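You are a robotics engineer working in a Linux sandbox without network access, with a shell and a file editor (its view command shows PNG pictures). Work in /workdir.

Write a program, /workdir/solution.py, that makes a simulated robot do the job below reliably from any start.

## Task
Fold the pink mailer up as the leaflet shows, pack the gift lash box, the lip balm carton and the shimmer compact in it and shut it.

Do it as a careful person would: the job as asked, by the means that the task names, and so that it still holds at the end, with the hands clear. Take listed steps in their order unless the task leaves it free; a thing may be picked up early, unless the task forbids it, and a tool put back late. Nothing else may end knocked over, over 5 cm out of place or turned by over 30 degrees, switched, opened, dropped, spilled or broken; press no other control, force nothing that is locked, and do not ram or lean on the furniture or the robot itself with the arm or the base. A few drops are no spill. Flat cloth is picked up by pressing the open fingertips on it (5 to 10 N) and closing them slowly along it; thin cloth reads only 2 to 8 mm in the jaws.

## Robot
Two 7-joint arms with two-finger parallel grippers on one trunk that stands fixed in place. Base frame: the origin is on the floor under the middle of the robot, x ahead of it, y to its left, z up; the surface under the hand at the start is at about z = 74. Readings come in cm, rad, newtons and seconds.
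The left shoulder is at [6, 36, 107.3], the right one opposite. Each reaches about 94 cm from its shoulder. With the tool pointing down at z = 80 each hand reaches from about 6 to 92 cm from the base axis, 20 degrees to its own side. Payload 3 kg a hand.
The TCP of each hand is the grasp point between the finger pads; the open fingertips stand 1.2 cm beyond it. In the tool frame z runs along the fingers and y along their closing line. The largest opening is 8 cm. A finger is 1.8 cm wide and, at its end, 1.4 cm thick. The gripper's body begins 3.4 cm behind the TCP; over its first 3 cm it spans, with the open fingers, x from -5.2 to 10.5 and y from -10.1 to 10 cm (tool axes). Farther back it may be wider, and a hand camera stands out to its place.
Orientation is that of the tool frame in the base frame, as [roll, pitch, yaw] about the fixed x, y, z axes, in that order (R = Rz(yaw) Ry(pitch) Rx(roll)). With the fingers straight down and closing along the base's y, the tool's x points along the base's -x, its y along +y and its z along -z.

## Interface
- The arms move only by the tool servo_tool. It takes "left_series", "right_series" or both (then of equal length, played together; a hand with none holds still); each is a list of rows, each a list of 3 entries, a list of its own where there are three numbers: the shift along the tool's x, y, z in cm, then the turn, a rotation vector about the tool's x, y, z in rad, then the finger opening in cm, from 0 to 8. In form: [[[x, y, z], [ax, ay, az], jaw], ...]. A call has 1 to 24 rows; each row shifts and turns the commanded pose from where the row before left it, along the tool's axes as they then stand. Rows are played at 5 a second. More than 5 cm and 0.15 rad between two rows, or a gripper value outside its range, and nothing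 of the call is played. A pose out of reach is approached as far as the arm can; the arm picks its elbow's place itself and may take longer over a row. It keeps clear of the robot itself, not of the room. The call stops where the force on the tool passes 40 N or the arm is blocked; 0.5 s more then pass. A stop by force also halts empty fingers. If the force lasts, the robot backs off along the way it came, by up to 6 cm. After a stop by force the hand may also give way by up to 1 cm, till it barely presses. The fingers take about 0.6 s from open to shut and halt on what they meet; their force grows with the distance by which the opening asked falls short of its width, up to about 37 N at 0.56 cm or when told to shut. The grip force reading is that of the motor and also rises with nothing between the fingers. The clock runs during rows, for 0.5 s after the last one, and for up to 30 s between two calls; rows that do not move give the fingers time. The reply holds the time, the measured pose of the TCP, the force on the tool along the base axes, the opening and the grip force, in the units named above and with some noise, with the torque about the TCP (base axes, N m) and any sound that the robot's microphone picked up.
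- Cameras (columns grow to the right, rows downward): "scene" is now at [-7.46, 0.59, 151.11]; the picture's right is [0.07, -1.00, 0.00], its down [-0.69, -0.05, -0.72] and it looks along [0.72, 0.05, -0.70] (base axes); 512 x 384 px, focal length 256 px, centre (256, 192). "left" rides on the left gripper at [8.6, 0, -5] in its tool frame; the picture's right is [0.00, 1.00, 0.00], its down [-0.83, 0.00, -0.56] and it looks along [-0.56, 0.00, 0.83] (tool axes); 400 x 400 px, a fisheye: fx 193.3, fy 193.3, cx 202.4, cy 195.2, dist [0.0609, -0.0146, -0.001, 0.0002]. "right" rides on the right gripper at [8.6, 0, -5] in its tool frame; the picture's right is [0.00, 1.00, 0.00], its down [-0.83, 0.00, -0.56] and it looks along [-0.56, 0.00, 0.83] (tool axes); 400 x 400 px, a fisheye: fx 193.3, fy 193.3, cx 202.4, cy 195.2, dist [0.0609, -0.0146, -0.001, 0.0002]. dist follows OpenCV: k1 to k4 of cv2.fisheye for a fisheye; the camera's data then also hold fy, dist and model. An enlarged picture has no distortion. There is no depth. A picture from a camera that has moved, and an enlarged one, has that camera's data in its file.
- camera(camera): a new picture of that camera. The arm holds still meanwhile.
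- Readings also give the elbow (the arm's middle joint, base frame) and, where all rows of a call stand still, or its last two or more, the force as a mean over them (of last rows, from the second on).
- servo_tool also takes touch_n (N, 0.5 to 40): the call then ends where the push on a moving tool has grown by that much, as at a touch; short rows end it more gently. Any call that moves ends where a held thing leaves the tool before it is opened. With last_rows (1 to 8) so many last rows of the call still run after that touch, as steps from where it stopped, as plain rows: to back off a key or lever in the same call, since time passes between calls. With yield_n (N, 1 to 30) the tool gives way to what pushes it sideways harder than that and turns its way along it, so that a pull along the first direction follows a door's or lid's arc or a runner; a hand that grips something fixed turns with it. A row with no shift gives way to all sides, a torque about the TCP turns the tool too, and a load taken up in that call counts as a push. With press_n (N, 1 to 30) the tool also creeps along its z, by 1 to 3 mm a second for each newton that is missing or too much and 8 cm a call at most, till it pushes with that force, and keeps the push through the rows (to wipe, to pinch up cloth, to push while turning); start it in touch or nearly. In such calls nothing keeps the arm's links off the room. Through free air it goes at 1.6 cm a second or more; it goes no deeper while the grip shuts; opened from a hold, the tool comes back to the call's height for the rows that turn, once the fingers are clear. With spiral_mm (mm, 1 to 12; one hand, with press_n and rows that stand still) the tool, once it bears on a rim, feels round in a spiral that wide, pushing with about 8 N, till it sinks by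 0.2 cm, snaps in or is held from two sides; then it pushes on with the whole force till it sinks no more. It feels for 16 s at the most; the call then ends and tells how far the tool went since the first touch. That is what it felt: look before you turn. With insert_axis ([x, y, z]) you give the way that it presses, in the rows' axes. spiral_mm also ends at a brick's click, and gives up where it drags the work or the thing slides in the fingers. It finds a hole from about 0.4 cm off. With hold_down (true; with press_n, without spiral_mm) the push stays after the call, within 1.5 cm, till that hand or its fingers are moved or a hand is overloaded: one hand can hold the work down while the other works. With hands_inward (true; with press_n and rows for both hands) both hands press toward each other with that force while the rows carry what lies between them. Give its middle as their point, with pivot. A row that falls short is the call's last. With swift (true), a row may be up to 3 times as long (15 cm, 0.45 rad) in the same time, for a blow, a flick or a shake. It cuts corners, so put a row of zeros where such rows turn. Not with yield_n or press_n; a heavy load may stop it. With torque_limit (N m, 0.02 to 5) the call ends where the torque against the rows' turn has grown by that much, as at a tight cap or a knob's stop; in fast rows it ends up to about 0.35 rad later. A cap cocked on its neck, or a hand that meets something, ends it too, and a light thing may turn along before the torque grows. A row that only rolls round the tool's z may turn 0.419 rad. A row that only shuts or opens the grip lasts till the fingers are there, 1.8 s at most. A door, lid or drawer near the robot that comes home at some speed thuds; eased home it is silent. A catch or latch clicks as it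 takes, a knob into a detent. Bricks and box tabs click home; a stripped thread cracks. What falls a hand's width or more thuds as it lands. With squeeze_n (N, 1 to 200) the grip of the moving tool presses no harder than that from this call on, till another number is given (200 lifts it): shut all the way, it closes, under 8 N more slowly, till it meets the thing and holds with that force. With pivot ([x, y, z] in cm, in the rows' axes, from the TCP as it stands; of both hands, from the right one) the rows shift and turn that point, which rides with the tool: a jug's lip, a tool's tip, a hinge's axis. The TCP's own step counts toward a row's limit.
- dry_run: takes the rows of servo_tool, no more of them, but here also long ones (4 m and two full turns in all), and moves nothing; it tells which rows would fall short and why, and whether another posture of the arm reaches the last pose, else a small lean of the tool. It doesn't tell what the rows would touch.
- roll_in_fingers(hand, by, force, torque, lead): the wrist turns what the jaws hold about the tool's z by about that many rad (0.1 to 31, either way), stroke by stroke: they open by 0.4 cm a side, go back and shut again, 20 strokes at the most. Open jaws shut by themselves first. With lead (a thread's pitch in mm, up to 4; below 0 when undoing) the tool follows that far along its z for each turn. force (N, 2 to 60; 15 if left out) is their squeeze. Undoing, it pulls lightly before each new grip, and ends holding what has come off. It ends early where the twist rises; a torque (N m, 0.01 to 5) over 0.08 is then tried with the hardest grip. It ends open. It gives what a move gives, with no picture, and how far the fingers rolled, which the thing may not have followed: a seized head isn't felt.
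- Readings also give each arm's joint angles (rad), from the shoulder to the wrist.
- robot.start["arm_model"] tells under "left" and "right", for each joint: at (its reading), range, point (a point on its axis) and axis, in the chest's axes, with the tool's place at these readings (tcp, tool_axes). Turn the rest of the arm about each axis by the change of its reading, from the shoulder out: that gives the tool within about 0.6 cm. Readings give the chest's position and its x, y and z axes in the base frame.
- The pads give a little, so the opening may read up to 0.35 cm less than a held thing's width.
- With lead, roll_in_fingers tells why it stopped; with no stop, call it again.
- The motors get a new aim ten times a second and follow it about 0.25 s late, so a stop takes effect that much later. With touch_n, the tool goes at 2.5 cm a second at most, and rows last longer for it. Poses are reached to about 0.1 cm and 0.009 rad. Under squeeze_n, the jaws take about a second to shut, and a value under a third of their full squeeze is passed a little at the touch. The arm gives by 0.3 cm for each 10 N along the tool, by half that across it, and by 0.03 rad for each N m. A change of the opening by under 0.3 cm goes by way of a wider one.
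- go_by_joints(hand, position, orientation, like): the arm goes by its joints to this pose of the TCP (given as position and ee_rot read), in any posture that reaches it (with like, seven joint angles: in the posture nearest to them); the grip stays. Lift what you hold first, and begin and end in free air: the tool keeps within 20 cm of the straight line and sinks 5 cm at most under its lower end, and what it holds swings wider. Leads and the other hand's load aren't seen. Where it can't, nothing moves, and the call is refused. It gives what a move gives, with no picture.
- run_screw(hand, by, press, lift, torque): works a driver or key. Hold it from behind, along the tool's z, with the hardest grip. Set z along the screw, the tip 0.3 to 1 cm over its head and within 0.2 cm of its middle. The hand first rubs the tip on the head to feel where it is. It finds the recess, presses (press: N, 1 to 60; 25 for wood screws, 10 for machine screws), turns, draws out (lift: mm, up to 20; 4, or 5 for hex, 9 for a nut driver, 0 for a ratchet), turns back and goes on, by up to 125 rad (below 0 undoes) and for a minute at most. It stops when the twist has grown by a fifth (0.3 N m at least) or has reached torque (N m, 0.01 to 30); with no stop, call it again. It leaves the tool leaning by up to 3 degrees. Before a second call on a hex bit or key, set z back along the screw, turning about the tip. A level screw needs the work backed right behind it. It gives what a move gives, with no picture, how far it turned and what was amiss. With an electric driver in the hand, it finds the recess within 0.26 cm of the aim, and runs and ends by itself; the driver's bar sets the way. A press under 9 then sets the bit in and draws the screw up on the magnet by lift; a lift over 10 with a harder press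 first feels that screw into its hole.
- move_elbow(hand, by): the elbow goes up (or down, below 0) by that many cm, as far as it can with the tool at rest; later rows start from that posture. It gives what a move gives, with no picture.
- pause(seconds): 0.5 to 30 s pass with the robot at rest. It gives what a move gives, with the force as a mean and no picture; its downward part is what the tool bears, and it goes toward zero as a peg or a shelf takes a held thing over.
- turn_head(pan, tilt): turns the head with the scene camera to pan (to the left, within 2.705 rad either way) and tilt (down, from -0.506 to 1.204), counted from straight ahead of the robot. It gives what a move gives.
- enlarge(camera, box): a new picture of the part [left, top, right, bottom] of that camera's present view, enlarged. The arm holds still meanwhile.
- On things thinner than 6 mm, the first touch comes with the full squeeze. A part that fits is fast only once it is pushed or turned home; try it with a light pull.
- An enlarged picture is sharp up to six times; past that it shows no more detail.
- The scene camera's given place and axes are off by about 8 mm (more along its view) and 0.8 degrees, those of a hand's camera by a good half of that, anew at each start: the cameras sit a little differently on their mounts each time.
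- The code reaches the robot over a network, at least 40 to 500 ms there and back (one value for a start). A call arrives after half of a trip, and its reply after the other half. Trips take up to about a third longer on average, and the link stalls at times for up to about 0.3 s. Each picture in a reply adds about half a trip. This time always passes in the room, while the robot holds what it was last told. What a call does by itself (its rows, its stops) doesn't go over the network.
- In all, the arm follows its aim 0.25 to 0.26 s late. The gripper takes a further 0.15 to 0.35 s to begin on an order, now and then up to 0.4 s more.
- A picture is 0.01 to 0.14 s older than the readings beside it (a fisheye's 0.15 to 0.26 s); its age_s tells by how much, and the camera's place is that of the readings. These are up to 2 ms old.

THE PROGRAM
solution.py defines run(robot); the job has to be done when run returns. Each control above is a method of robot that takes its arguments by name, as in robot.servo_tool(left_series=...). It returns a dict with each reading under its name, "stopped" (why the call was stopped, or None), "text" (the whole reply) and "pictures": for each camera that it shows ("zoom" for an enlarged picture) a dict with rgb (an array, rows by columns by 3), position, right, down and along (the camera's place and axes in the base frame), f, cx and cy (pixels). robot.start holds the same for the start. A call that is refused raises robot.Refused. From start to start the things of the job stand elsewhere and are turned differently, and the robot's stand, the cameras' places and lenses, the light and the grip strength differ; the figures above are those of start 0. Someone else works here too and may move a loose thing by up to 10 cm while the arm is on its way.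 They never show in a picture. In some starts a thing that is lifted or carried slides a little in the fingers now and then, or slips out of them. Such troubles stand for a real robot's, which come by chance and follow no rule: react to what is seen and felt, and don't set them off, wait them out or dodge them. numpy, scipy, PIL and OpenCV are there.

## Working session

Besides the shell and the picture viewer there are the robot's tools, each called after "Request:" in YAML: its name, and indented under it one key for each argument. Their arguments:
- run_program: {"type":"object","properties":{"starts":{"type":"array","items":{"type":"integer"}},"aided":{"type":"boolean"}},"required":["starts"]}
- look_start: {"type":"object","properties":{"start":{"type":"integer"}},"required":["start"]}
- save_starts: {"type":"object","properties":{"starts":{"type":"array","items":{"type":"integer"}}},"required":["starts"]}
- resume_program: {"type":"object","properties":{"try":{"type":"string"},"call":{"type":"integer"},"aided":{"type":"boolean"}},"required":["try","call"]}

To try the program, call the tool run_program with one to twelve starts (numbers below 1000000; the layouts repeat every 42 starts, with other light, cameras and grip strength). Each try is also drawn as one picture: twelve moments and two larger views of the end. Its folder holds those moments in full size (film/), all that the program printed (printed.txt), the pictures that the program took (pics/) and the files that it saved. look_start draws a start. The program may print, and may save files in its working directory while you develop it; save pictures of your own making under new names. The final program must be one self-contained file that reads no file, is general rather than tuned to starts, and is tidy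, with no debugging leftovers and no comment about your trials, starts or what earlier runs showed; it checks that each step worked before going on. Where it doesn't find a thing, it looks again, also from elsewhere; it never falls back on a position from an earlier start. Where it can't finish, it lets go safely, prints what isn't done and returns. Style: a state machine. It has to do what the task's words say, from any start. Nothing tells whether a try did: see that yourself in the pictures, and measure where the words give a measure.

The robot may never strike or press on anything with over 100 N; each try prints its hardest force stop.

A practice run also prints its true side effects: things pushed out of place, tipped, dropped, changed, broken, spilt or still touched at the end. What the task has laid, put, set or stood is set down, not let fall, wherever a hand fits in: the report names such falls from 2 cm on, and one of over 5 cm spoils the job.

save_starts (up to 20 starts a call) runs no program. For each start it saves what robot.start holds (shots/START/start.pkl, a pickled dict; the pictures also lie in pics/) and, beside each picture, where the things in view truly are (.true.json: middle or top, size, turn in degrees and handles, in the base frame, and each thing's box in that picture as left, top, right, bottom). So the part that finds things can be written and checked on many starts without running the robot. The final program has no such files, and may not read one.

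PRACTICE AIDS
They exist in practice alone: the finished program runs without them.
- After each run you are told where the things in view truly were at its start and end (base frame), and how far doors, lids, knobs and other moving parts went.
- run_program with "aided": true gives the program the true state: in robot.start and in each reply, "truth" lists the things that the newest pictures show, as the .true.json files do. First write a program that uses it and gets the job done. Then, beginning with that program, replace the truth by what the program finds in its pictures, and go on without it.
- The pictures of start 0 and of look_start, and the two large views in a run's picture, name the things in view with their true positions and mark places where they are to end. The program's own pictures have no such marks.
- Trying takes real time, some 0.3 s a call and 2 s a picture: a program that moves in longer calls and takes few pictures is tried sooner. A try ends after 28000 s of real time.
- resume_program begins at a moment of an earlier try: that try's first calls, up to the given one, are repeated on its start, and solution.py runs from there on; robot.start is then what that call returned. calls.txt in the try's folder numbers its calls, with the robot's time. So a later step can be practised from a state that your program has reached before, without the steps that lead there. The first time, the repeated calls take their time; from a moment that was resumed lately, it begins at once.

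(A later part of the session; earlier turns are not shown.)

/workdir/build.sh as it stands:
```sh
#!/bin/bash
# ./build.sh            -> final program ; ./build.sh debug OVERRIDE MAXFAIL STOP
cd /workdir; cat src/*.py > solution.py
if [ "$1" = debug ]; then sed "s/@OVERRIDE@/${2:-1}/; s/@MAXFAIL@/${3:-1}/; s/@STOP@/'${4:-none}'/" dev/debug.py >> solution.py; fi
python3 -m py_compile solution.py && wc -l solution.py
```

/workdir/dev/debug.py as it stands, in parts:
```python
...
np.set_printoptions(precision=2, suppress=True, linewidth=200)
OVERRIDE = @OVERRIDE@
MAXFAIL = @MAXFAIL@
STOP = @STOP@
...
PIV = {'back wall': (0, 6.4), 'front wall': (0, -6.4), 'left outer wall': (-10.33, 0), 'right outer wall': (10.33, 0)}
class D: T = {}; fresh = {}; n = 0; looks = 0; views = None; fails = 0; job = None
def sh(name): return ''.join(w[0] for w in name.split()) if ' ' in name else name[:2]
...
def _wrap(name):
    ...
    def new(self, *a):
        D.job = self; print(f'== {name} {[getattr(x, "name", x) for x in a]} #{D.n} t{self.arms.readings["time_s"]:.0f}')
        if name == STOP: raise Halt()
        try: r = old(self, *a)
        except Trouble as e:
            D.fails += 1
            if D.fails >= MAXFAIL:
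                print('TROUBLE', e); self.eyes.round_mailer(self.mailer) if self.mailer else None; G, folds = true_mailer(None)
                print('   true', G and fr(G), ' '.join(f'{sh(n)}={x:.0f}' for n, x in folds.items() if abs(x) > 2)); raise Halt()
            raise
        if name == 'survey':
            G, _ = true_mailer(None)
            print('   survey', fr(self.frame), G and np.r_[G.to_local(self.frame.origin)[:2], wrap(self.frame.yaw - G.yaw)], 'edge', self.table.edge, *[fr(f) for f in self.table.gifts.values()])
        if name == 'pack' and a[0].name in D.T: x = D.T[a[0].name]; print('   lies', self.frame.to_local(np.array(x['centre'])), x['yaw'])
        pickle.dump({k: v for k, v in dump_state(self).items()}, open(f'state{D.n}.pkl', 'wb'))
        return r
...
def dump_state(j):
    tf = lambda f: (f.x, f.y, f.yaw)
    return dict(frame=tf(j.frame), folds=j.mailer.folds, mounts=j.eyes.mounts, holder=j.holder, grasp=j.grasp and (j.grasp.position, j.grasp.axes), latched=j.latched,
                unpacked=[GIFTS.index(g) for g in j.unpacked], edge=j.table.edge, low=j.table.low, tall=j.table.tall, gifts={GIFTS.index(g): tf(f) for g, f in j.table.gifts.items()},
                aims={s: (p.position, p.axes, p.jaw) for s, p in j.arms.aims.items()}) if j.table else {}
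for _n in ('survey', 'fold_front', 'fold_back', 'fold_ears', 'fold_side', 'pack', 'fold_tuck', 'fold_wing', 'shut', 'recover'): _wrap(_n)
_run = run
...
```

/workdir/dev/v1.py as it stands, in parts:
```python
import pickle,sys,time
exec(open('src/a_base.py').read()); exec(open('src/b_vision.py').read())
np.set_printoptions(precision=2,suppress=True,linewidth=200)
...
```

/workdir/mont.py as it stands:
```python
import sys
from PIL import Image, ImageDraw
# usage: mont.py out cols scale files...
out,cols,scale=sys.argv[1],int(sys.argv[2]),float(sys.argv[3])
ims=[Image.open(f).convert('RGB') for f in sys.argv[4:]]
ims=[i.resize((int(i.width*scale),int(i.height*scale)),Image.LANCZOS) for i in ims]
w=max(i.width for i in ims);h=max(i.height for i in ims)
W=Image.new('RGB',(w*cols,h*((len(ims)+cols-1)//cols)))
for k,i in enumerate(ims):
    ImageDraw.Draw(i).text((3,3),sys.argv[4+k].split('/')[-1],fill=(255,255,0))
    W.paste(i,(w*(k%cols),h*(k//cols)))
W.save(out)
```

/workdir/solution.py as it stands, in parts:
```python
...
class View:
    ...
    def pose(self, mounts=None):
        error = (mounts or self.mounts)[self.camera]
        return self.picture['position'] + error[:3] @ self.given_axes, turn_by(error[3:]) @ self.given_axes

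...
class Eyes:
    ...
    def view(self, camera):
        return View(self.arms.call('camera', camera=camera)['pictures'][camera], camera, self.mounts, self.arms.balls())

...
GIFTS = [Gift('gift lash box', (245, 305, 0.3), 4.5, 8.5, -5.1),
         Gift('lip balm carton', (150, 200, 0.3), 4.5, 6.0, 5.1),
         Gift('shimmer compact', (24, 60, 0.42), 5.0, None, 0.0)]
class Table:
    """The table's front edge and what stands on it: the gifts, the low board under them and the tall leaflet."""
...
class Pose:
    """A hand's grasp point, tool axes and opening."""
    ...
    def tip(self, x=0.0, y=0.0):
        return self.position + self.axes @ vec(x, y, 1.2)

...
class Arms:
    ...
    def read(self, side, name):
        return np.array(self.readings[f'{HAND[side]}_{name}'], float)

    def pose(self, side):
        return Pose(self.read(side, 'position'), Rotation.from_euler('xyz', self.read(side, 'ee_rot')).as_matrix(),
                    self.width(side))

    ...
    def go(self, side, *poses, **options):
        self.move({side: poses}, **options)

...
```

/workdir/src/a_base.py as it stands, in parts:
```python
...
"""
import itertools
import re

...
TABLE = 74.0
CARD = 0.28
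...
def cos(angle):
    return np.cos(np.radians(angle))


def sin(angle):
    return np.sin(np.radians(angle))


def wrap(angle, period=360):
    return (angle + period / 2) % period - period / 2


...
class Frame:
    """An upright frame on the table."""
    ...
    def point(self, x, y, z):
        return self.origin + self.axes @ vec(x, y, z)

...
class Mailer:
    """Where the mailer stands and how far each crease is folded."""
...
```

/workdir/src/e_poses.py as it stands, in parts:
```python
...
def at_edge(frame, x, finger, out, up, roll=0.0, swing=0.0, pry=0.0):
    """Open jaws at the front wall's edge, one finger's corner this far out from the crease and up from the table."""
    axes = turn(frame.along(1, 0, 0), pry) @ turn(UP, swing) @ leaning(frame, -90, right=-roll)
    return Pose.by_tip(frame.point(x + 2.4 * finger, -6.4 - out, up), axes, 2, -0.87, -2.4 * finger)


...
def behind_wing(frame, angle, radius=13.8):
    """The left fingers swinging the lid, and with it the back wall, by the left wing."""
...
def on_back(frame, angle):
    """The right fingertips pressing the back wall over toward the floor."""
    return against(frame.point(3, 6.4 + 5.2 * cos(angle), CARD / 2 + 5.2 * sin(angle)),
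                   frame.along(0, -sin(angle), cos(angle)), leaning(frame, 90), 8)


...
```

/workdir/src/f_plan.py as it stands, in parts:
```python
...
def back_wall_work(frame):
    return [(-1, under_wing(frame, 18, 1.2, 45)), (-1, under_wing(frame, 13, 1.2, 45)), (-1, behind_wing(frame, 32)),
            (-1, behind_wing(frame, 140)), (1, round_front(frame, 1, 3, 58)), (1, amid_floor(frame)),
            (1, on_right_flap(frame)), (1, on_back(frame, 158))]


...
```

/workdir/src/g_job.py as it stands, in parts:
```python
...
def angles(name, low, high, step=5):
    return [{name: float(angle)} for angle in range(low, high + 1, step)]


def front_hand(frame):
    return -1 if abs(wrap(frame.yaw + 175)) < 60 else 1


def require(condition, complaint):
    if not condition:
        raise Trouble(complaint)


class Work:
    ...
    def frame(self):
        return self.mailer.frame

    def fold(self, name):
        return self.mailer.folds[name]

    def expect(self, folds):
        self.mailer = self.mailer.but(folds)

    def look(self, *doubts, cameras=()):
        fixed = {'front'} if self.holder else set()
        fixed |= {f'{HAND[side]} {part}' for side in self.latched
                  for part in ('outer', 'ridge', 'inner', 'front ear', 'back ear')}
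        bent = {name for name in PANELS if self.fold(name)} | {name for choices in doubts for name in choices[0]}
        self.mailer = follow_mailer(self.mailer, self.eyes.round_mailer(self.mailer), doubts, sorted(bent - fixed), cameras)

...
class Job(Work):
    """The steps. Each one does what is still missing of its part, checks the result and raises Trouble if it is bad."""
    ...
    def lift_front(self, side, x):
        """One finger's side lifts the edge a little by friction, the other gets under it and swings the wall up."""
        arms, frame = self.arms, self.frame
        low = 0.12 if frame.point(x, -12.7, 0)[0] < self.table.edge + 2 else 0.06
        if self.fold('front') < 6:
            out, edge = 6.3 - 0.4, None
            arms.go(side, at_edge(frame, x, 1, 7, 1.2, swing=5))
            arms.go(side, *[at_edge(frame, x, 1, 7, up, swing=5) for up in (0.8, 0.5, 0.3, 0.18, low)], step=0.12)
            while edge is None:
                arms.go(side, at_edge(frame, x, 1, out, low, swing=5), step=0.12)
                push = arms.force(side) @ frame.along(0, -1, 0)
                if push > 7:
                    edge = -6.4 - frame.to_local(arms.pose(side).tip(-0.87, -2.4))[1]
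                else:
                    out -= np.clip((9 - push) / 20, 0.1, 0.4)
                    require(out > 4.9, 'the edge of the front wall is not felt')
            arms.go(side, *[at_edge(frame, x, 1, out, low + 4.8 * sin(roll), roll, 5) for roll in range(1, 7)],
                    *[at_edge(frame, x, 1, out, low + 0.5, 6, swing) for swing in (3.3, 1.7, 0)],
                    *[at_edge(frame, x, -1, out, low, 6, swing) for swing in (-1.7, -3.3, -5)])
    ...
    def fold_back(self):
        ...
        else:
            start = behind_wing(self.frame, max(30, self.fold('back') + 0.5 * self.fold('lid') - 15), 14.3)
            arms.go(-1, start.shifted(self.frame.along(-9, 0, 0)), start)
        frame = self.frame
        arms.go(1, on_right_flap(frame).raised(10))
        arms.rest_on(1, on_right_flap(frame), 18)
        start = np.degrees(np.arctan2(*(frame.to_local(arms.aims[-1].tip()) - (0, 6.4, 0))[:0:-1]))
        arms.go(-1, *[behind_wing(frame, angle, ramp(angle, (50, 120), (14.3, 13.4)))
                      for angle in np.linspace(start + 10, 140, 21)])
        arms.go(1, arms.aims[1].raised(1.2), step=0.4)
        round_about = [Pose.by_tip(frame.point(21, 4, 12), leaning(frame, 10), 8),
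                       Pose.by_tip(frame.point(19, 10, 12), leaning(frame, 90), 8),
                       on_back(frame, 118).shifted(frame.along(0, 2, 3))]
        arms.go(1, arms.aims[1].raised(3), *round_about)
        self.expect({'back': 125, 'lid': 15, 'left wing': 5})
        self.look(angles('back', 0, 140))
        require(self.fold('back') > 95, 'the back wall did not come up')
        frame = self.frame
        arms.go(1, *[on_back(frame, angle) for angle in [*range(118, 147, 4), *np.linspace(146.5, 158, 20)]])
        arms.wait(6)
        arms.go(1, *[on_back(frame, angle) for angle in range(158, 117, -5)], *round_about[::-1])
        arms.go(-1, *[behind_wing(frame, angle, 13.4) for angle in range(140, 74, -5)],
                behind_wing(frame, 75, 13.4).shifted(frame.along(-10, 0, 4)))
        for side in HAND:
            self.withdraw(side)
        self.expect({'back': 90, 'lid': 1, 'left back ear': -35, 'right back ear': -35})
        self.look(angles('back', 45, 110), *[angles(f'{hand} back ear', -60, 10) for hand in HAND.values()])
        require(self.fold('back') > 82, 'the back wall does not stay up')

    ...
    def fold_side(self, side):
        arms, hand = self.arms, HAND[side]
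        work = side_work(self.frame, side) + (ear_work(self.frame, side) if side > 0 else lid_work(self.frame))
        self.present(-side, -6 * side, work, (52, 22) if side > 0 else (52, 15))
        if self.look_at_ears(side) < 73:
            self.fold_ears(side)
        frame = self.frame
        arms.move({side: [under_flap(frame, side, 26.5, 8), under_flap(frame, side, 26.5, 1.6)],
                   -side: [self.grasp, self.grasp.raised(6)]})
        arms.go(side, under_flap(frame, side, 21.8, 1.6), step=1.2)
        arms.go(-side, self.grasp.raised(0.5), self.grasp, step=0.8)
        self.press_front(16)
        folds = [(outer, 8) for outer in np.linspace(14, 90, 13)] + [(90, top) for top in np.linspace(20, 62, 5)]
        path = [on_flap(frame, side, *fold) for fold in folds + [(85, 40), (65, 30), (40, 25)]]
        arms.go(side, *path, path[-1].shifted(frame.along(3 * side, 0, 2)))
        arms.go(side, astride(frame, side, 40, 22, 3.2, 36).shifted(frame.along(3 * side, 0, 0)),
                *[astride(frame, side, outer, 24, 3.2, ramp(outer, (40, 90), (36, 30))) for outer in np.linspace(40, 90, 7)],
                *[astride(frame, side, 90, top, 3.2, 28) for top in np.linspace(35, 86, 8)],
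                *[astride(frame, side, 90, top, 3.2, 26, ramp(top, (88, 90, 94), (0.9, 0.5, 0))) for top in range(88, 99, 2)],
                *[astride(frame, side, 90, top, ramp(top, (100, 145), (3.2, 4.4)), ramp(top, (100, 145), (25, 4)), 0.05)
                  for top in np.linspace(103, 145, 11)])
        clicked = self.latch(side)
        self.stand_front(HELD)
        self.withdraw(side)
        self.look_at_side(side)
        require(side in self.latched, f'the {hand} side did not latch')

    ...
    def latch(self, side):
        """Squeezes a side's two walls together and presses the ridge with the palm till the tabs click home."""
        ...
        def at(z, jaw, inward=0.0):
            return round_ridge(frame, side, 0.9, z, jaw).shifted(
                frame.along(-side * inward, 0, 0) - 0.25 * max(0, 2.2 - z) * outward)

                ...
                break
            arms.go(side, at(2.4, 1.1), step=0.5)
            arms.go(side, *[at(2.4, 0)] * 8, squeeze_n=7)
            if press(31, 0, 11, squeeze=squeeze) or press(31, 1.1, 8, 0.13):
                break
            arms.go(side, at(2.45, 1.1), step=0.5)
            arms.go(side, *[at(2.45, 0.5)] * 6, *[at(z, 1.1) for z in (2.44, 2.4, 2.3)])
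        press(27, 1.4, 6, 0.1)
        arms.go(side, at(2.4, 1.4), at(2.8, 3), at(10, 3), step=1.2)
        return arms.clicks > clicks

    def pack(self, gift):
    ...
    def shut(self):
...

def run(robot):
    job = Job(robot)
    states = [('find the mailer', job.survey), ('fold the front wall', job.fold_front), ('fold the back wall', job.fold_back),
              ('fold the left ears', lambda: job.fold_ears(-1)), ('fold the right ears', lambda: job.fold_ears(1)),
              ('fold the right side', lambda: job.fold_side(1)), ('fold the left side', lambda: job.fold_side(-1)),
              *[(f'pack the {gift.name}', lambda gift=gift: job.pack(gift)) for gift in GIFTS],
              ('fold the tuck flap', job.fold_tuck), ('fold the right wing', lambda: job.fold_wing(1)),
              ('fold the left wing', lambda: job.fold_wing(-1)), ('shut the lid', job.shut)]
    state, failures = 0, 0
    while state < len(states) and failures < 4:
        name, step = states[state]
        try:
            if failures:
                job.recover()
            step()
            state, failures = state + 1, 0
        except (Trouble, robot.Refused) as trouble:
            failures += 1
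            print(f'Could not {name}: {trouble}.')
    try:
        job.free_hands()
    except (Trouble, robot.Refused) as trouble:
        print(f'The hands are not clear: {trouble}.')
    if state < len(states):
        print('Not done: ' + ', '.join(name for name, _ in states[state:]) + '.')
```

View /workdir/runs/054_start1/film.png

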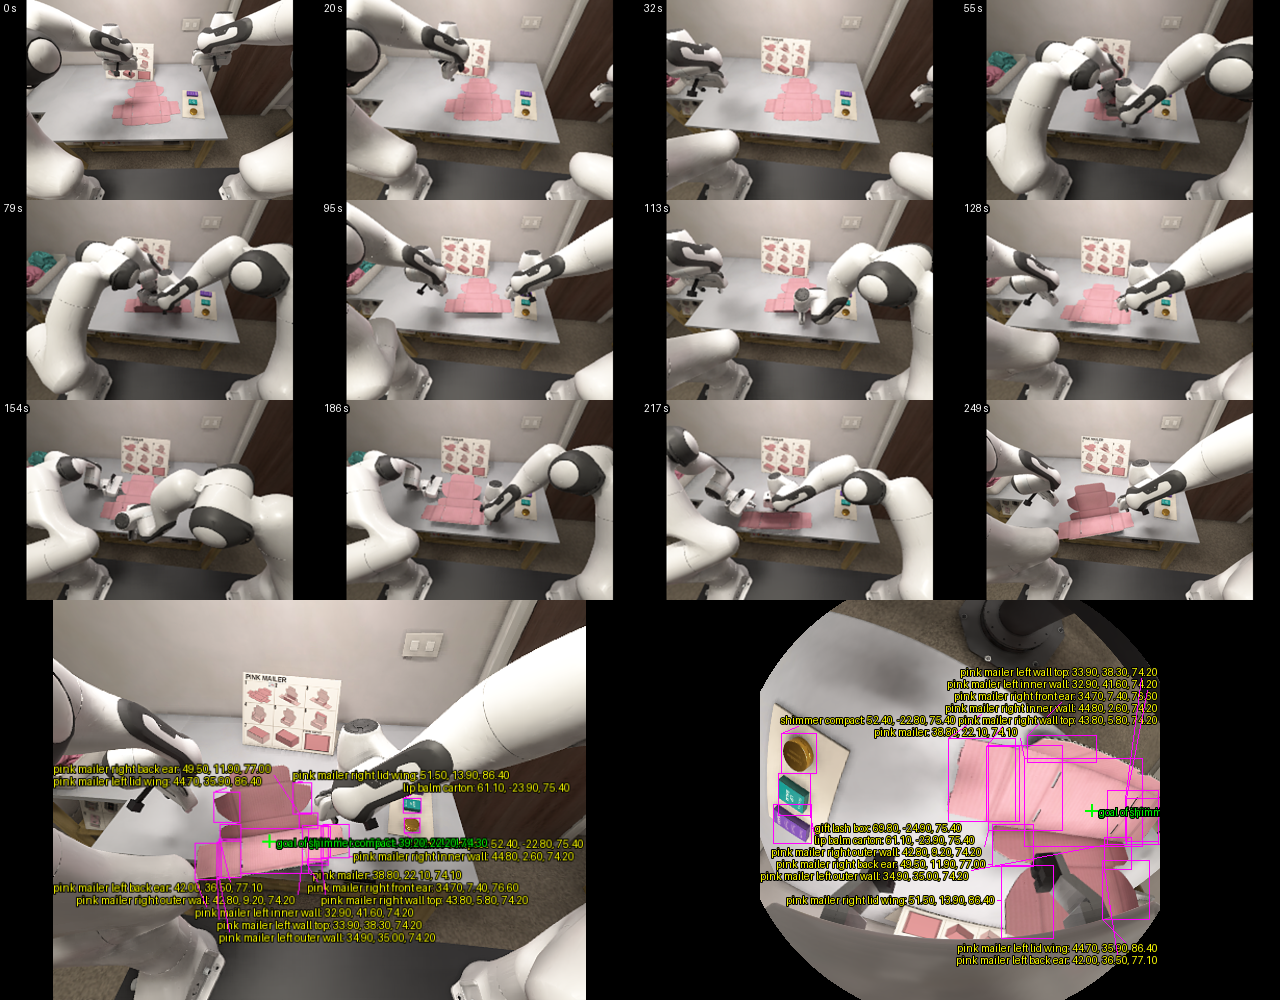

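```bash
cd /workdir && sed -n '88,110p' runs/054_start1/calls.txt | cut -c1-200; ls runs/054_start1/pics | tail -12; sed -n '28,36p' runs/054_start16/calls.txt | cut -c1-260
```

```text
88 186.8 s servo_tool
89 187.8 s servo_tool
90 192.9 s servo_tool
91 194.3 s servo_tool
92 199.9 s servo_tool
93 200.2 s enlarge
94 200.7 s camera
95 201.1 s camera
96 208.5 s servo_tool
97 210.3 s servo_tool
98 217.1 s pause
99 222.8 s servo_tool
100 224.8 s servo_tool
101 229.4 s servo_tool
102 232.8 s servo_tool
103 234.1 s go_by_joints
104 239.5 s servo_tool
105 239.8 s enlarge
106 240.3 s camera
107 240.8 s camera
108 247.2 s enlarge
109 247.7 s camera
110 248.2 s camera
131_zoom.json
131_zoom.png
132_right.json
132_right.png
133_left.json
133_left.png
134_zoom.json
134_zoom.png
136_right.json
136_right.png
137_left.json
137_left.png
28 49.7 s servo_tool
29 50.8 s servo_tool
30 52.0 s servo_tool
31 54.9 s servo_tool
32 57.0 s servo_tool
33 57.1 s enlarge
34 57.4 s camera
35 57.6 s camera
```

```bash
cd /workdir && for r in 036 037; do grep -h -A1 "held 2\|140 \|above\|146\|pressed\|rest " runs/${r}_start1/printed.txt | grep -v '^ *$' | cut -c1-200 | head -24; echo; done; ls runs/054_start1/pics | tail -22 | head -10
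```

```text
   [held 2]#20 [48.2, 23.5, 74.2] -90.0 tilt 0 bw=34 L [-0.2 -0.4 -1.3] R [ 0.3  0.3 18.6] 
   [140]#22 [47.9, 23.6, 74.2] -89.0 tilt 0 llw=6 l=8 L [ 0.  -0.5  3.2] R [ 0.2 -0.1 19.2] 
--
   [above]#25 [48.3, 24.0, 74.2] -85.0 tilt 0 bw=135 l=7 fw=50 L [-0.3 -0.5  0.9] R [-0.3  0.4  0.1] [ 0.4  1.   0.7  1.3 -0.7  1.1 -1.9]
   [pressed]#27 [47.4, 24.0, 74.1] -86.0 tilt 0 bw=148 l=10 rbe=-23 fw=50 L [-0.5  0.  -0.6] R [ 9.9 -5.7 31.9] 
   [pressed]#29 [47.4, 24.0, 74.1] -86.0 tilt 0 bw=161 l=4 rbe=-75 fw=48 L [-0.1 -1.1 -0.3] R [-0.7 -3.9 11.2] 
   [rest]#33 [47.2, 24.1, 74.1] -84.0 tilt 0 lbe=-42 l=2 bw=99 L [-0.4  0.4 -0.1] R [-0.5  0.6  0.7] 

   [held 2]#20 [47.2, 23.6, 74.2] -91.0 tilt 0 bw=32 L [-0.7 -0.6  0.3] R [ 0.5  0.7 17.5] 
   [140]#22 [46.9, 23.7, 74.2] -90.0 tilt 0 llw=5 l=6 L [1.7 0.1 0.1] R [ 1.  -0.2 18.2] 
--
   [above]#25 [47.1, 24.0, 74.1] -86.0 tilt 0 bw=133 l=5 L [-0.2 -1.5  1.4] R [-0.5 -0.4 -0.2] [ 0.4  1.   0.7  1.3 -0.7  1.1 -1.9]
   [146]#27 [46.8, 24.0, 74.1] -85.0 tilt 0 bw=138 rbe=-4 L [-0.6 -0.3 -0.2] R [ 1.  -1.3  7.8] 
   [pressed]#29 [46.6, 24.0, 74.1] -86.0 tilt 0 bw=146 rbe=-21 L [-0.3  0.2 -0.3] R [ 1.3 -3.3 14.2] 
   [pressed]#31 [46.6, 24.0, 74.1] -86.0 tilt 0 bw=148 rbe=-28 L [-1.1 -0.4  0.6] R [ 0.5 -2.5 12.3] 
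   [rest]#35 [46.2, 24.0, 74.1] -80.0 tilt 0 lbe=-13 bw=88 L [-0.4  0.  -0.1] R [ 0.4 -0.2  1.1] 
--
   [front ear]#52 [52.1, 22.0, 74.2] -90.0 tilt 0 lfe=140 fw=87 lbe=-13 bw=82 L [ 0.1  1.2 -0.2] R [-0.2 -2.1  2.3] 
   [back ear 1]#56 [51.7, 21.9, 74.6] -89.0 tilt 2 lbe=40 low=-10 fw=89 lwt=8 lfe=79 L [11.1 22.4 10.9] R [ -6.9 -15.8  10.8] 

079_right.json
079_right.png
080_left.json
080_left.png
117_zoom.json
117_zoom.png
118_right.json
118_right.png
119_left.json
119_left.png
```

```bash
cd /workdir && python3 mont.py /tmp/m.png 3 0.9 runs/054_start1/pics/117_zoom.png runs/054_start1/pics/118_right.png runs/054_start1/pics/119_left.png runs/054_start1/film/10_217s.png runs/054_start1/pics/131_zoom.png; for r in 038 039 045 046; do grep -h "140\]\|above\|146\]\|pressed\|rest\]" runs/${r}_start1/printed.txt | cut -c1-200 | head -8; echo; done
```

```text
pressed #16 o:90.3 w:64.0 i:115.8 tab 9.695 0.315 bw:83.1 tip [ 9.92 -0.97  2.25] w 0.9 17.7 F [ 7.52 -2.86 30.5 ]
pressed #26 o:89.9 w:77.5 i:102.8 tab 9.700 0.168 bw:83.8 tip [ 9.98 -0.98  2.11] w 0.94 15.1 F [ 6.52 -3.76 30.  ]
pressed #62 o:-0.0 w:157.0 i:7.9 tab 9.806 2.078 bw:84.3 tip [-9.91 -0.89  1.7 ] w 0.51 13.8 F [-3.52  3.18 28.3 ]
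pressed #72 o:0.0 w:129.9 i:44.4 tab 9.806 1.299 bw:84.3 tip [-9.97 -0.87  1.34] w 0.48 15.3 F [-2.02  5.09 19.1 ]

pressed #15 o:90.3 w:68.7 i:111.3 tab 9.696 0.264 bw:83.4 tip [ 9.98 -0.89  2.21] w 0.91 29.8 F [ 6.23 -5.36 35.3 ]
pressed #25 o:89.8 w:88.3 i:92.1 tab 9.695 0.043 bw:84.5 tip [ 9.99 -1.    1.96] w 0.93 13.5 F [ 4.23 -4.88 29.2 ]
pressed #75 o:90.4 w:90.9 i:89.5 tab 9.696 0.005 bw:84.6 tip [-10.13  -0.91   1.94] w 0.98 13.7 F [-11.9  -0.6  36.9]
```

View /tmp/m.png

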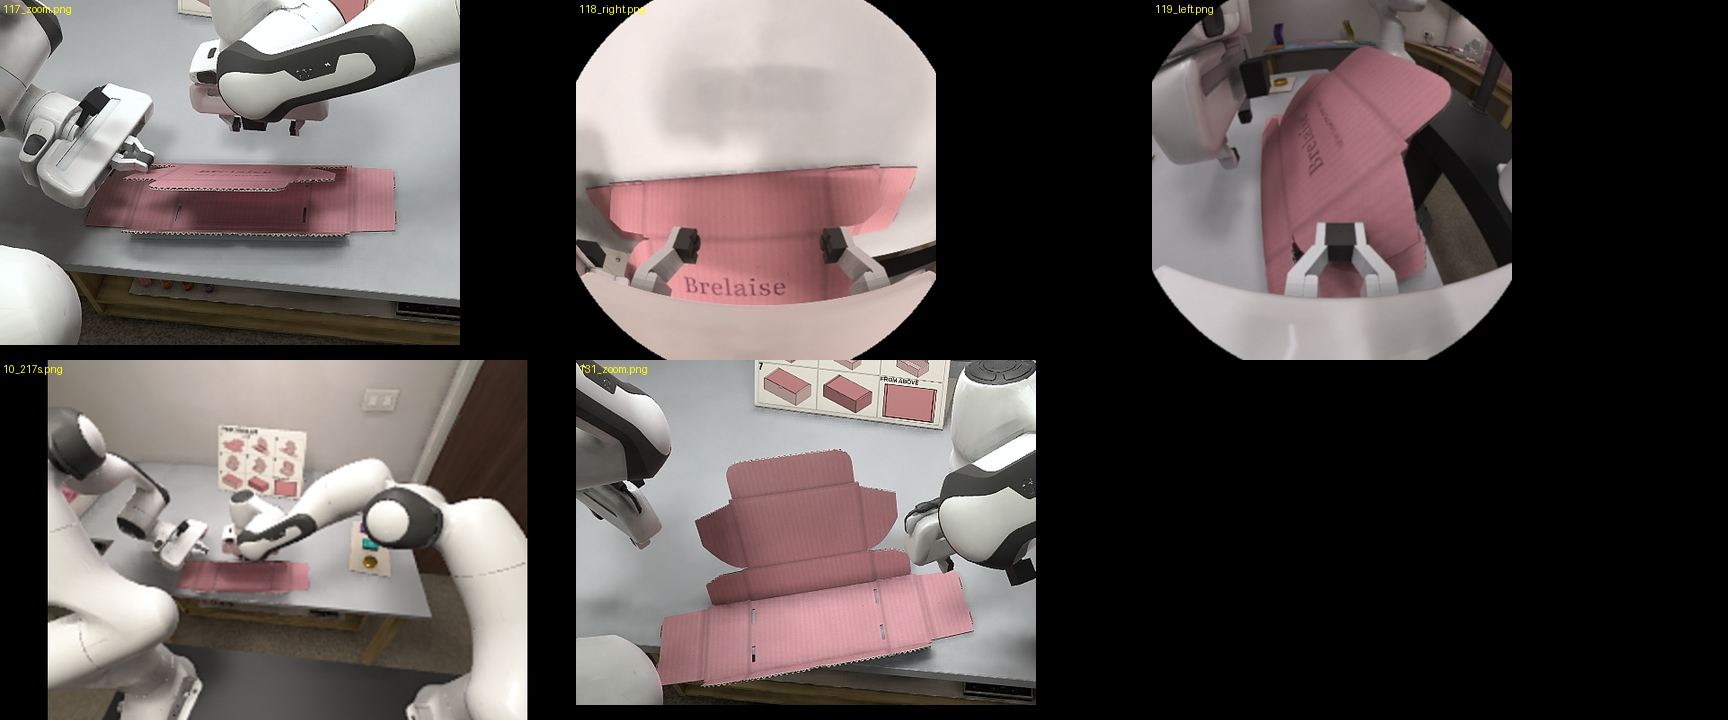

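```bash
cd /workdir && for s in 1 9 26; do grep "lift_front" runs/054_start$s/printed.txt | cut -c1-120; echo; done; grep -n "def front_wall" -A32 dev/steps.py | cut -c1-220
```

```text
. #29 lift_front:1224 r e[-0.21  0.36 -0.01] 0d F[ 0. -0.  0.] w1.98/0
. #30 lift_front:1225 r e[ 0.03 -0.08  0.06] 0d F[-0.  0.  0.] w1.98/0
. #31 lift_front:1227 r e[-0.2  -0.14  0.07] 0d F[-5. -2.  2.] w2.01/0
. #32 lift_front:1227 r e[-0.24 -0.14  0.06] 0d F[-8. -3.  2.] w2.02/1
. #33 lift_front:1234 r e[-0.21 -0.17 -0.03] 1d F[-6. -2.  1.] w1.99/0
. #35 lift_front:1242 r e[-0.26 -0.15  0.07] 0d F[-7.  0.  1.] w1.97/0
. #36 lift_front:1249 r e[-0.07 -0.1  -0.03] 0d F[-4.  1.  0.] w2.00/0
. #38 lift_front:1251 r e[ 0.06 -0.19  0.04] 0d F[ 0. -0.  0.] w2.00/0
. #39 lift_front:1252 r e[ 0.06 -0.26 -0.01] 0d F[ 1. -0.  0.] w2.00/0

. #29 lift_front:1224 r e[-0.08 -0.07  0.1 ] 0d F[-0.  1. -0.] w1.99/0
. #30 lift_front:1225 r e[-0.11 -0.04  0.03] 0d F[ 0.  0. -1.] w1.99/0
. #31 lift_front:1227 r e[-0.09 -0.45  0.13] 0d F[-3. -8.  5.] w1.99/0
. #32 lift_front:1234 r e[-0.09 -0.38 -0.02] 0d F[-1. -7. -1.] w1.95/0
. #34 lift_front:1242 r e[-0.13 -0.35 -0.02] 0d F[-0. -5.  1.] w1.99/0
. #35 lift_front:1249 r e[-0.13 -0.26  0.03] 0d F[-2. -3.  0.] w2.00/0
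. #37 lift_front:1251 r e[-0.1  -0.01  0.05] 0d F[ 0. -0.  0.] w1.97/0
. #38 lift_front:1252 r e[-0.13 -0.01  0.05] 0d F[ 1. -0. -0.] w1.97/0

. #30 lift_front:1224 r e[0.06 0.06 0.  ] 0d F[-1.  0. -0.] w1.98/0
. #31 lift_front:1225 r e[ 0.01  0.02 -0.02] 0d F[0. 1. 1.] w1.98/0
. #32 lift_front:1227 r e[ 0.17 -0.26 -0.02] 0d F[ 4. -6. -0.] w1.97/0
. #33 lift_front:1234 r e[ 0.22 -0.24 -0.01] 0d F[ 2. -5.  0.] w1.94/0
. #35 lift_front:1242 r e[ 0.15 -0.26 -0.01] 1d F[ 3. -5. -0.] w1.95/0
. #36 lift_front:1249 r e[ 0.06 -0.16 -0.1 ] 0d F[ 2. -4. -0.] w1.94/0
. #38 lift_front:1251 r e[ 0.11 -0.03  0.03] 0d F[-0. -0.  0.] w1.94/0
. #39 lift_front:1252 r e[ 0.04 -0.01  0.08] 0d F[-0.  0. -1.] w1.94/0

26:def front_wall(b,F,h='right',g='left'):
27-    hold(b,g,F,(-3.5,3),F.tool(90,-35),n=20,side=F.d(0,-3,0))
28-    H=F.sub(0,-6.4,-90); L=6.3; psi=5; rise=0.5
29-    B,e,d,rho=walk(b,h,H,5,L,0,2,9,rise,psi)
30-    def Q(w,phi): return B(e-L+np.sqrt(L*L-(w+rise-0.1)**2)-rise*np.tan(np.radians(phi))-lerp(w,[1.5,4],[d*0.85,0.15]),w,rho,-psi,phi)
31-    b.go(h,*[Q(0.06+1.74*sin(a),a) for a in np.linspace(2,16,8)],*[Q(w,16) for w in np.linspace(0.7,2.6,9)],*[Q(w,16) for w in np.linspace(2.9,4.8,7)])
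32-    def S(a): k=lerp(a,[60,90],[1,0]); return B(e-L+4.85*cos(a)/sin(a)+0.14,4.85,rho*k,-psi*k,16*k)
33-    b.go(h,*[S(a) for a in range(60,97,4)],quiet=True); b.wait(2); state(b,h,'fw up')
34-    b.go(h,*[S(a) for a in (80,65)],B(7,4.85,0,0,0),B(7,12,0,0,0),step=1,quiet=True)
35-    b.shift(g,V(0,0,3),quiet=True); b.shift(g,V(0,10,15),quiet=True)
36-def wall_grip(F,h,x,a,jaw,r=3.6,z=0):
37-    """jaws round the front wall standing at angle a"""
38-    R=rot(F.d(1,0,0),90-a)@F.tool(0 if h=='right' else 180)
39-    return at(F.p(x,-6.4-r*cos(a),z+0.14+r*sin(a)),R,jaw)
40-def pinch_front(b,F,h,x,a=58,upto=90):
41-    b.go(h,wall_grip(F,h,x,a,5,14),wall_grip(F,h,x,a,5,7.5),quiet=True)
42-    b.go(h,wall_grip(F,h,x,a,5),step=1,quiet=True); b.grip(h,0,squeeze_n=200)
43-    if upto!=a: b.go(h,*[wall_grip(F,h,x,t,0) for t in np.linspace(a,upto,8)[1:]],quiet=True)
44-def carry(b,F,G,h,x,a):
45-    n=int(max(np.linalg.norm(G.o-F.o)/1.0,abs(G.yaw-F.yaw)/3))+2
46-    P=[Frame(*(F.o+(G.o-F.o)*t)[:2],F.yaw+(G.yaw-F.yaw)*t) for t in np.linspace(0,1,n)]
47-    b.go(h,*[wall_grip(f,h,x,a,0,z=0.4) for f in P],wall_grip(G,h,x,a,0))
48-def let_go_front(b,F,h,x,a):
49-    b.go(h,wall_grip(F,h,x,a,6),quiet=True); b.go(h,wall_grip(F,h,x,a,6,14),quiet=True)
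50-def tilted(F,w,axis,y,a):
51-    """pose w turned by a about the line along X through (y, table)"""
52-    p,R,j=w; Q=rot(F.d(*axis),a); c=F.p(0,y,0); return (c+Q@(p-c),Q@R,j)
53-def back_wall(b,F,h='left',g='right',top=150):
54-    s=-1
55-    def tool(phi,lead=0): return rot(Z,s*lead)@rot(F.d(0,s,0),phi)@F.tool(90+90*s)
56-    def S(a,r=13.8):
57-        lead=18*sin(a)*lerp(a,[35,70],[0,1]); phi=lerp(a,[90,140],[86,76])
58-        k=0.87*abs(cos(a))+1.4*abs(sin(a))+0.14
```

```bash
cd /workdir && cat dev/mock.py | cut -c1-220; python3 - <<'E'
import json,glob
for s in range(30):
    for f in sorted(glob.glob(f'shots/{s}/pics/*scene.true.json')):
        t=json.load(open(f)); t=t.get('things',t) if isinstance(t,dict) else t
        for x in t:
            if x['name']=='pink mailer': print(s,[round(v) for v in x['centre'][:2]],round(x['yaw']),end=' | ')
E
```

```text
"""offline smoke test: kinematics only, vision stubbed"""
import os,sys,glob,json,collections,pickle
K={}; exec(open('dev/lib.py').read(),K); exec('Z=V(0,0,1)\n'+open('dev/kin.py').read(),K); ARM=K['ARM']
for f in sorted(glob.glob('src/*.py')): exec(compile(open(f).read(),f,'exec'))
np.set_printoptions(precision=1,suppress=True,linewidth=200)
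def caps(h,q):
    p,R,_,P=ARM[h].fk(q); z=R[:,2]
    L=[(P[3],P[4],6.5),(P[4],P[6]-z*10.7,5.5)]
    return np.vstack([np.c_[np.linspace(a,b,8),np.full(8,r)] for a,b,r in L]+[Pose(p,R,4).balls()])
class Robot:
    class Refused(Exception): pass
    def __init__(s,st):
        s.q={h:np.array(st[h+'_joint angles']) for h in ARM}; s.cmd={h:ARM[h].fk(s.q[h])[:2] for h in ARM}; s.w={h:8 for h in ARM}; s.t=0; s.F={h:np.zeros(3) for h in ARM}; s.rep=collections.OrderedDict(); s.start=s.r();
    def r(s):
        d={'stopped':None,'text':'','time_s':s.t}
        for h in ARM:
            p,R=s.cmd[h]; d.update({h+'_position':p,h+'_ee_rot':Rotation.from_matrix(R).as_euler('xyz'),h+'_width':s.w[h],h+'_contact_force':s.F[h],h+'_joint angles':s.q[h],h+'_elbow':ARM[h].fk(s.q[h])[3][3]})
        return d
    def servo_tool(s,**k):
        f=sys._getframe(1)
        while f.f_code.co_name in ('go','grip','move','play','call','rest_on','bear'): f=f.f_back
        where=f'{f.f_code.co_name}:{f.f_lineno}'; hs=[h for h in ARM if h+'_series' in k]; s.n+=1
        assert len({len(k[h+'_series']) for h in hs})==1
        for i in range(len(k[hs[0]+'_series'])):
            assert i<24
            for h in hs:
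                d,a,j=k[h+'_series'][i]; assert np.linalg.norm(d)<=5 and np.linalg.norm(a)<=.15 and 0<=j<=8,(where,d,a,j)
                p,R=s.cmd[h]; s.cmd[h]=(p+R@d,R@Rotation.from_rotvec(a).as_matrix()); s.w[h]=j if j>0 else (s.job.gw if k.get('squeeze_n')==20 or s.w[h]==s.job.gw else .27)
                s.q[h],e=ARM[h].ik(s.q[h],*s.cmd[h],it=5); q=s.q[h]; l=ARM[h].lim
                m=min((q-l[:,0]).min(),(l[:,1]-q).min())
                if e>.5: s.note(where+h[0]+' err',e,q)
                elif m<.03: s.note(where+h[0]+' lim',-m,q)
            A,B=caps('left',s.q['left']),caps('right',s.q['right']); g=(np.linalg.norm(A[:,None,:3]-B[None,:,:3],axis=2)-A[:,None,3]-B[None,:,3]).min()
            if g<-.5: s.note(where+' gap',-g,'')
            s.t+=.2
        if os.environ.get('Q') and re.match(os.environ['Q'],where): print(where,*[(h[0],s.q[h]) for h in hs])
        s.t+=.8; return s.r()
    def note(s,k,v,q):
        if k not in s.rep or v>s.rep[k][0]: s.rep[k]=(round(v,1),q)
    def pause(s,seconds): s.t+=seconds; return s.r()
    def go_by_joints(s,hand,position,orientation,like):
        s.q[hand],e=ARM[hand].ik(like,np.array(position),Rotation.from_euler('xyz',orientation).as_matrix(),it=30); s.t+=3; s.gj=getattr(s,'gj',0)+1; return s.r()
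def layout(n):
    T={}
    for c in ['scene','left','right']:
        for t in json.load(open(f'shots/{n}/pics/000_{c}.true.json'))['things']: T[t['name']]=t
    return T
def box(t,sx,sy): return Frame(*t['centre'][:2],t['yaw']).to_base(np.array([(x,y,0) for x in np.arange(-sx/2,sx/2+.1,1) for y in np.arange(-sy/2,sy/2+.1,1)]))
def trial(n):
    syn=n if ',' in n else None; n=2 if syn else int(n); T=layout(n)
    if syn:
        x,y,a=map(float,syn.split(',')); T['pink mailer'].update(centre=[x,y,74],yaw=a)
        for g in GIFTS: T[g.name]['centre'][1]-=20
    0; R=Robot(pickle.load(open(f'shots/{n}/start.pkl','rb'))); j=Job(R); R.job=j; j.gw=-1; m=T['pink mailer']
    j.mailer=Mailer(Frame(*m['centre'][:2],m['yaw'])); t=Table.__new__(Table); j.table=t; t.edge=min(40,np.vstack(j.mailer.outlines())[:,0].min()-1)
    t.gifts={g:Frame(*T[g.name]['centre'][:2],T[g.name]['yaw']) for g in GIFTS}; t.low=box(T['lip balm carton'],27,15); t.tall=box(dict(centre=[max(80,np.vstack(j.mailer.outlines())[:,0].max()+2)+3,20],yaw=0),6,42)
    t.find_gifts=lambda v,g: g; j.gift_view=lambda:None; j.eyes.zoom=lambda *a:None; j.eyes.view=lambda c:c
    Gift.find=lambda s,*a: t.gifts[s]; Gift.lies_in=lambda s,f,v: v=='right'
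    j.arms.bear=lambda *a:None; j.arms.force=lambda side: j.frame.along(0,-8,20)
    after={}
    def look(*doubts,cameras=()):
        R.t+=3; w=sys._getframe(1).f_code.co_name
        if w=='look_at_ears': w+=sys._getframe(2).f_code.co_name
        for c in doubts:
            for name in c[0]:
                after[name]=after.get(name,0)+1; k=after[name]
                if name=='front': j.expect({name:52})
                if name=='back' and k>1: j.expect({name:90})
                if 'ear' in name and k>(1 if 'front' in name else 2): j.expect({name:86})
                if 'outer' in name: j.expect(c[1])
                if name=='tuck' and k>1: j.expect({name:45})
                if 'wing' in name: j.expect({name:95})
                if name=='lid': j.expect({name:92})
    j.look=look; places=[]
    j.arms.move({side:[aside(side)] for side in HAND},step=4.5)
    def pack(g): j.gw=g.width; j.pack(g); j.gw=-1
    for f in (j.fold_front,j.fold_back,lambda:j.fold_ears(-1),lambda:j.fold_ears(1),lambda:j.fold_side(1),lambda:j.fold_side(-1),*[lambda g=g:pack(g) for g in GIFTS],j.fold_tuck,lambda:j.fold_wing(1),lambda:j.fold_wing(-
        if syn and f==j.fold_back: j.square_up(); break
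        f(); p=f'({j.frame.x:.0f},{j.frame.y:.0f},{j.frame.yaw:.0f})'
        if p not in places[-1:]: places.append(p)
    if 'QUIET' in globals(): return ''.join(f"{w[0]}{max([v for k,(v,q) in R.rep.items() if w in k]):.0f}" for w in ('err','gap') if any(w in k for k in R.rep)) or 'ok'
    print(syn or n,*places,f't{R.t:.0f} n{R.n} gj{R.gj}')
    for k,(v,q) in sorted(R.rep.items(),key=lambda kv:-kv[1][0])[:3]: print('     ',k,v,q)
if sys.argv[1]=='grid':
    side=int(sys.argv[2]); front_hand=lambda f:side; Job.square_up=lambda s:None; QUIET=1
    for yaw in ((-135,-120,-105,-92,-75,-45,0,30) if side>0 else (-165,-150,-135,-120,-105,-95)):
        print(side,yaw,*[f'{x},{y}:{trial(f"{x},{y},{yaw}")}' for x in (43,52,62) for y in (3,15,27)],flush=True)
else:
    for n in sys.argv[1:]: trial(n)
0 [69, 25] -5 | 1 [56, 10] -86 | 2 [54, 25] -91 | 3 [53, 16] -73 | 4 [49, 5] -26 | 5 [44, 10] -59 | 6 [60, 22] -53 | 7 [52, 6] -105 | 8 [56, 13] -14 | 9 [59, 0] -11 | 10 [54, 12] -85 | 11 [64, 21] -61 | 12 [53, 27] -149 | 13 [53, 20] 20 | 14 [56, 10] -59 | 15 [52, 14] -82 | 16 [40, 17] -67 | 17 [41, 29] -74 | 18 [49, 9] -86 | 19 [60, 14] -68 | 20 [59, 1] -4 | 21 [45, 14] -39 | 22 [59, 16] -46 | 23 [64, 1] -25 | 24 [55, 10] -55 | 25 [62, 16] 17 | 26 [55, 11] 28 | 27 [55, 8] -87 | 28 [51, 16] -84 | 29 [43, 26] -84 | 
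```

```bash
cd /workdir && python3 - <<'E'
import re
def sub(path, a, b):
    s=open(path).read(); assert s.count(a)==1,(path,a,s.count(a)); open(path,'w').write(s.replace(a,b))
G='src/g_job.py'
sub(G,"""    return -1 if abs(wrap(frame.yaw + 175)) < 60 else 1""",
"""    \"\"\"The hand that lifts the front wall: the one on whose side that wall lies.\"\"\"
    return -1 if -240 < wrap(frame.yaw + 90) - 90 < (-100 if frame.x > 48 else -115) else 1""")
sub(G,"""        low = 0.12 if frame.point(x, -12.7, 0)[0] < self.table.edge + 2 else 0.06
        if self.fold('front') < 6:
            out, edge = 6.3 - 0.4, None
            arms.go(side, at_edge(frame, x, 1, 7, 1.2, swing=5))
            arms.go(side, *[at_edge(frame, x, 1, 7, up, swing=5) for up in (0.8, 0.5, 0.3, 0.18, low)], step=0.12)
""","""        if self.fold('front') < 6:
            out, edge = 6.3 - 0.4, None
            arms.go(side, at_edge(frame, x, 1, 7.3, 1.2, swing=5))
            arms.go(side, at_edge(frame, x, 1, 7.2, 0.3, swing=5), at_edge(frame, x, 1, 6.8, 0.22, swing=5), step=0.12)
            low = 0.13 - np.clip(arms.pose(side).tip(-0.87, -2.4)[2] - TABLE - 0.22, -0.1, 0.05)
            arms.go(side, at_edge(frame, x, 1, 6.7, low, swing=5))
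""")
sub(G,"""                      for angle in np.linspace(start + 10, 140, 21)])""","""                      for angle in np.linspace(start + 10, 151, 23)])""")
sub(G,"""        self.expect({'back': 125, 'lid': 15, 'left wing': 5})
        self.look(angles('back', 0, 140))
        require(self.fold('back') > 95, 'the back wall did not come up')""","""        self.expect({'back': 138, 'lid': 10, 'left wing': 8})
        self.look(angles('back', 0, 150))
        require(self.fold('back') > 132, 'the back wall did not come over')""")
sub(G,"""[*range(118, 147, 4), *np.linspace(146.5, 158, 20)]""","""[*range(120, 137, 4), *np.linspace(138, 158, 19)]""")
sub(G,"""for angle in range(140, 74, -5)],""","""for angle in range(150, 74, -5)],""")
sub('src/e_poses.py',"""frame.point(3, 6.4 + 5.2 * cos(angle), CARD / 2 + 5.2 * sin(angle))""","""frame.point(3, 6.4 + 5.7 * cos(angle), CARD / 2 + 5.7 * sin(angle))""")
sub('src/f_plan.py',"behind_wing(frame, 140)","behind_wing(frame, 150)")
sub(G,"        clicked = self.latch(side)\n","        self.latch(side)\n")
sub(G,"""        arms.go(side, at(2.4, 1.4), at(2.8, 3), at(10, 3), step=1.2)
        return arms.clicks > clicks
""","""        arms.go(side, at(2.4, 1.4), at(2.8, 3), at(10, 3), step=1.2)
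""")
s=open(G).read(); i=s.index('\n\ndef run(robot):'); open(G,'w').write(s[:i])
open('src/h_run.py','w').write('''

# ---------------------------------------------------------------- the state machine

TRIES = 4


class State(enum.Enum):
    SURVEY = 'find the mailer'
    FRONT_WALL = 'fold up the front wall'
    BACK_WALL = 'fold up the back wall'
    LEFT_EARS = 'fold in the left ears'
    RIGHT_EARS = 'fold in the right ears'
    RIGHT_SIDE = 'roll in the right side'
    LEFT_SIDE = 'roll in the left side'
    LASH_BOX = 'pack the gift lash box'
    BALM = 'pack the lip balm carton'
    COMPACT = 'pack the shimmer compact'
    TUCK = 'fold the tuck flap'
    RIGHT_WING = 'fold the right wing'
    LEFT_WING = 'fold the left wing'
    LID = 'shut the lid'
    RECOVER = 'let go and look again'
    FINISH = 'take the hands away'
    END = 'end'


def run(robot):
    job = Job(robot)
    machine = {  # state: (its action, the action's arguments, the state that follows if it works)
        State.SURVEY: (job.survey, (), State.FRONT_WALL),
        State.FRONT_WALL: (job.fold_front, (), State.BACK_WALL),
        State.BACK_WALL: (job.fold_back, (), State.LEFT_EARS),
        State.LEFT_EARS: (job.fold_ears, (-1,), State.RIGHT_EARS),
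        State.RIGHT_EARS: (job.fold_ears, (1,), State.RIGHT_SIDE),
        State.RIGHT_SIDE: (job.fold_side, (1,), State.LEFT_SIDE),
        State.LEFT_SIDE: (job.fold_side, (-1,), State.LASH_BOX),
        State.LASH_BOX: (job.pack, (GIFTS[0],), State.BALM),
        State.BALM: (job.pack, (GIFTS[1],), State.COMPACT),
        State.COMPACT: (job.pack, (GIFTS[2],), State.TUCK),
        State.TUCK: (job.fold_tuck, (), State.RIGHT_WING),
        State.RIGHT_WING: (job.fold_wing, (1,), State.LEFT_WING),
        State.LEFT_WING: (job.fold_wing, (-1,), State.LID),
        State.LID: (job.shut, (), State.FINISH),
        State.RECOVER: (job.recover, (), None),
        State.FINISH: (job.free_hands, (), State.END),
    }
    to_do = [state for state in machine if state not in (State.RECOVER, State.FINISH)]
    state, failures = State.SURVEY, 0
    while state is not State.END:
        action, arguments, following = machine[state]
        try:
            action(*arguments)
        except (Trouble, robot.Refused) as trouble:
            print(f'Could not {state.value}: {trouble}.')
            failures += 1
            state = State.RECOVER if failures < TRIES and to_do else State.FINISH if failures < TRIES + 2 else State.END
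        else:
            if state in to_do:
                to_do.remove(state)
                failures = 0
            state = following or to_do[0]
    print('Not done: ' + ', '.join(state.value for state in to_do) + '.' if to_do else 'The mailer is packed and shut.')
''')
sub('src/a_base.py',"import itertools\n","import enum\nimport itertools\n")
D='dev/debug.py'
sub(D,"""        D.job = self; print(f'== {name}""","""        D.job = self
        if RESUME and D.done < RESUME['done']:
            if not D.done: load_state(self, RESUME)
            D.done += 1; return
        top = __import__('sys')._getframe(1).f_code.co_name == 'run' and name != 'recover'
        print(f'== {name}""")
sub(D,"""        pickle.dump({k: v""","""        D.done += top
        pickle.dump({k: v""")
sub(D,"class D: T = {};","RESUME = @RESUME@\nRESUME = RESUME and pickle.loads(__import__('base64').b64decode(RESUME))\nclass D: done = 0; T = {};")
sub(D,"    return dict(frame=tf(j.frame),","    return dict(done=D.done, frame=tf(j.frame),")
sub(D,"for _n in ('survey'","""def load_state(j, s):
    j.mailer = Mailer(Frame(*s['frame']), s['folds']); j.eyes.mounts.update(s['mounts']); j.holder = s['holder']; j.latched = s['latched']
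    j.grasp = s['grasp'] and Pose(*s['grasp'], 0); j.unpacked = [GIFTS[i] for i in s['unpacked']]
    t = j.table = Table.__new__(Table); t.edge, t.low, t.tall = s['edge'], s['low'], s['tall']; t.gifts = {GIFTS[i]: Frame(*f) for i, f in s['gifts'].items()}
    j.arms.aims = {k: Pose(*v) for k, v in s['aims'].items()}; j.eyes.overview = j.eyes.view('scene')
for _n in ('survey'""")
open('build.sh','w').write('''#!/bin/bash
# ./build.sh            -> final program ; ./build.sh debug OVERRIDE MAXFAIL STOP [state.pkl]
cd /workdir; cat src/*.py > solution.py
if [ "$1" = debug ]; then python3 - "${2:-1}" "${3:-1}" "${4:-none}" "$5" >> solution.py <<'E'
import sys,base64
o,m,s,r=sys.argv[1:]
print(open('dev/debug.py').read().replace('@OVERRIDE@',o).replace('@MAXFAIL@',m).replace('@STOP@',repr(s)).replace('@RESUME@',repr(base64.b64encode(open(r,'rb').read())) if r else 'None'))
E
fi
python3 -m py_compile solution.py && wc -l solution.py
''')
E
./build.sh debug 1 2 && python3 dev/mock.py 1 7 12 16 2; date
```

```text
  File "<stdin>", line 118
    open('build.sh','w').write('''#!/bin/bash
                               ^
SyntaxError: unterminated triple-quoted string literal (detected at line 124)
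bash: syntax error near unexpected token `fi'
bash: `fi'
```

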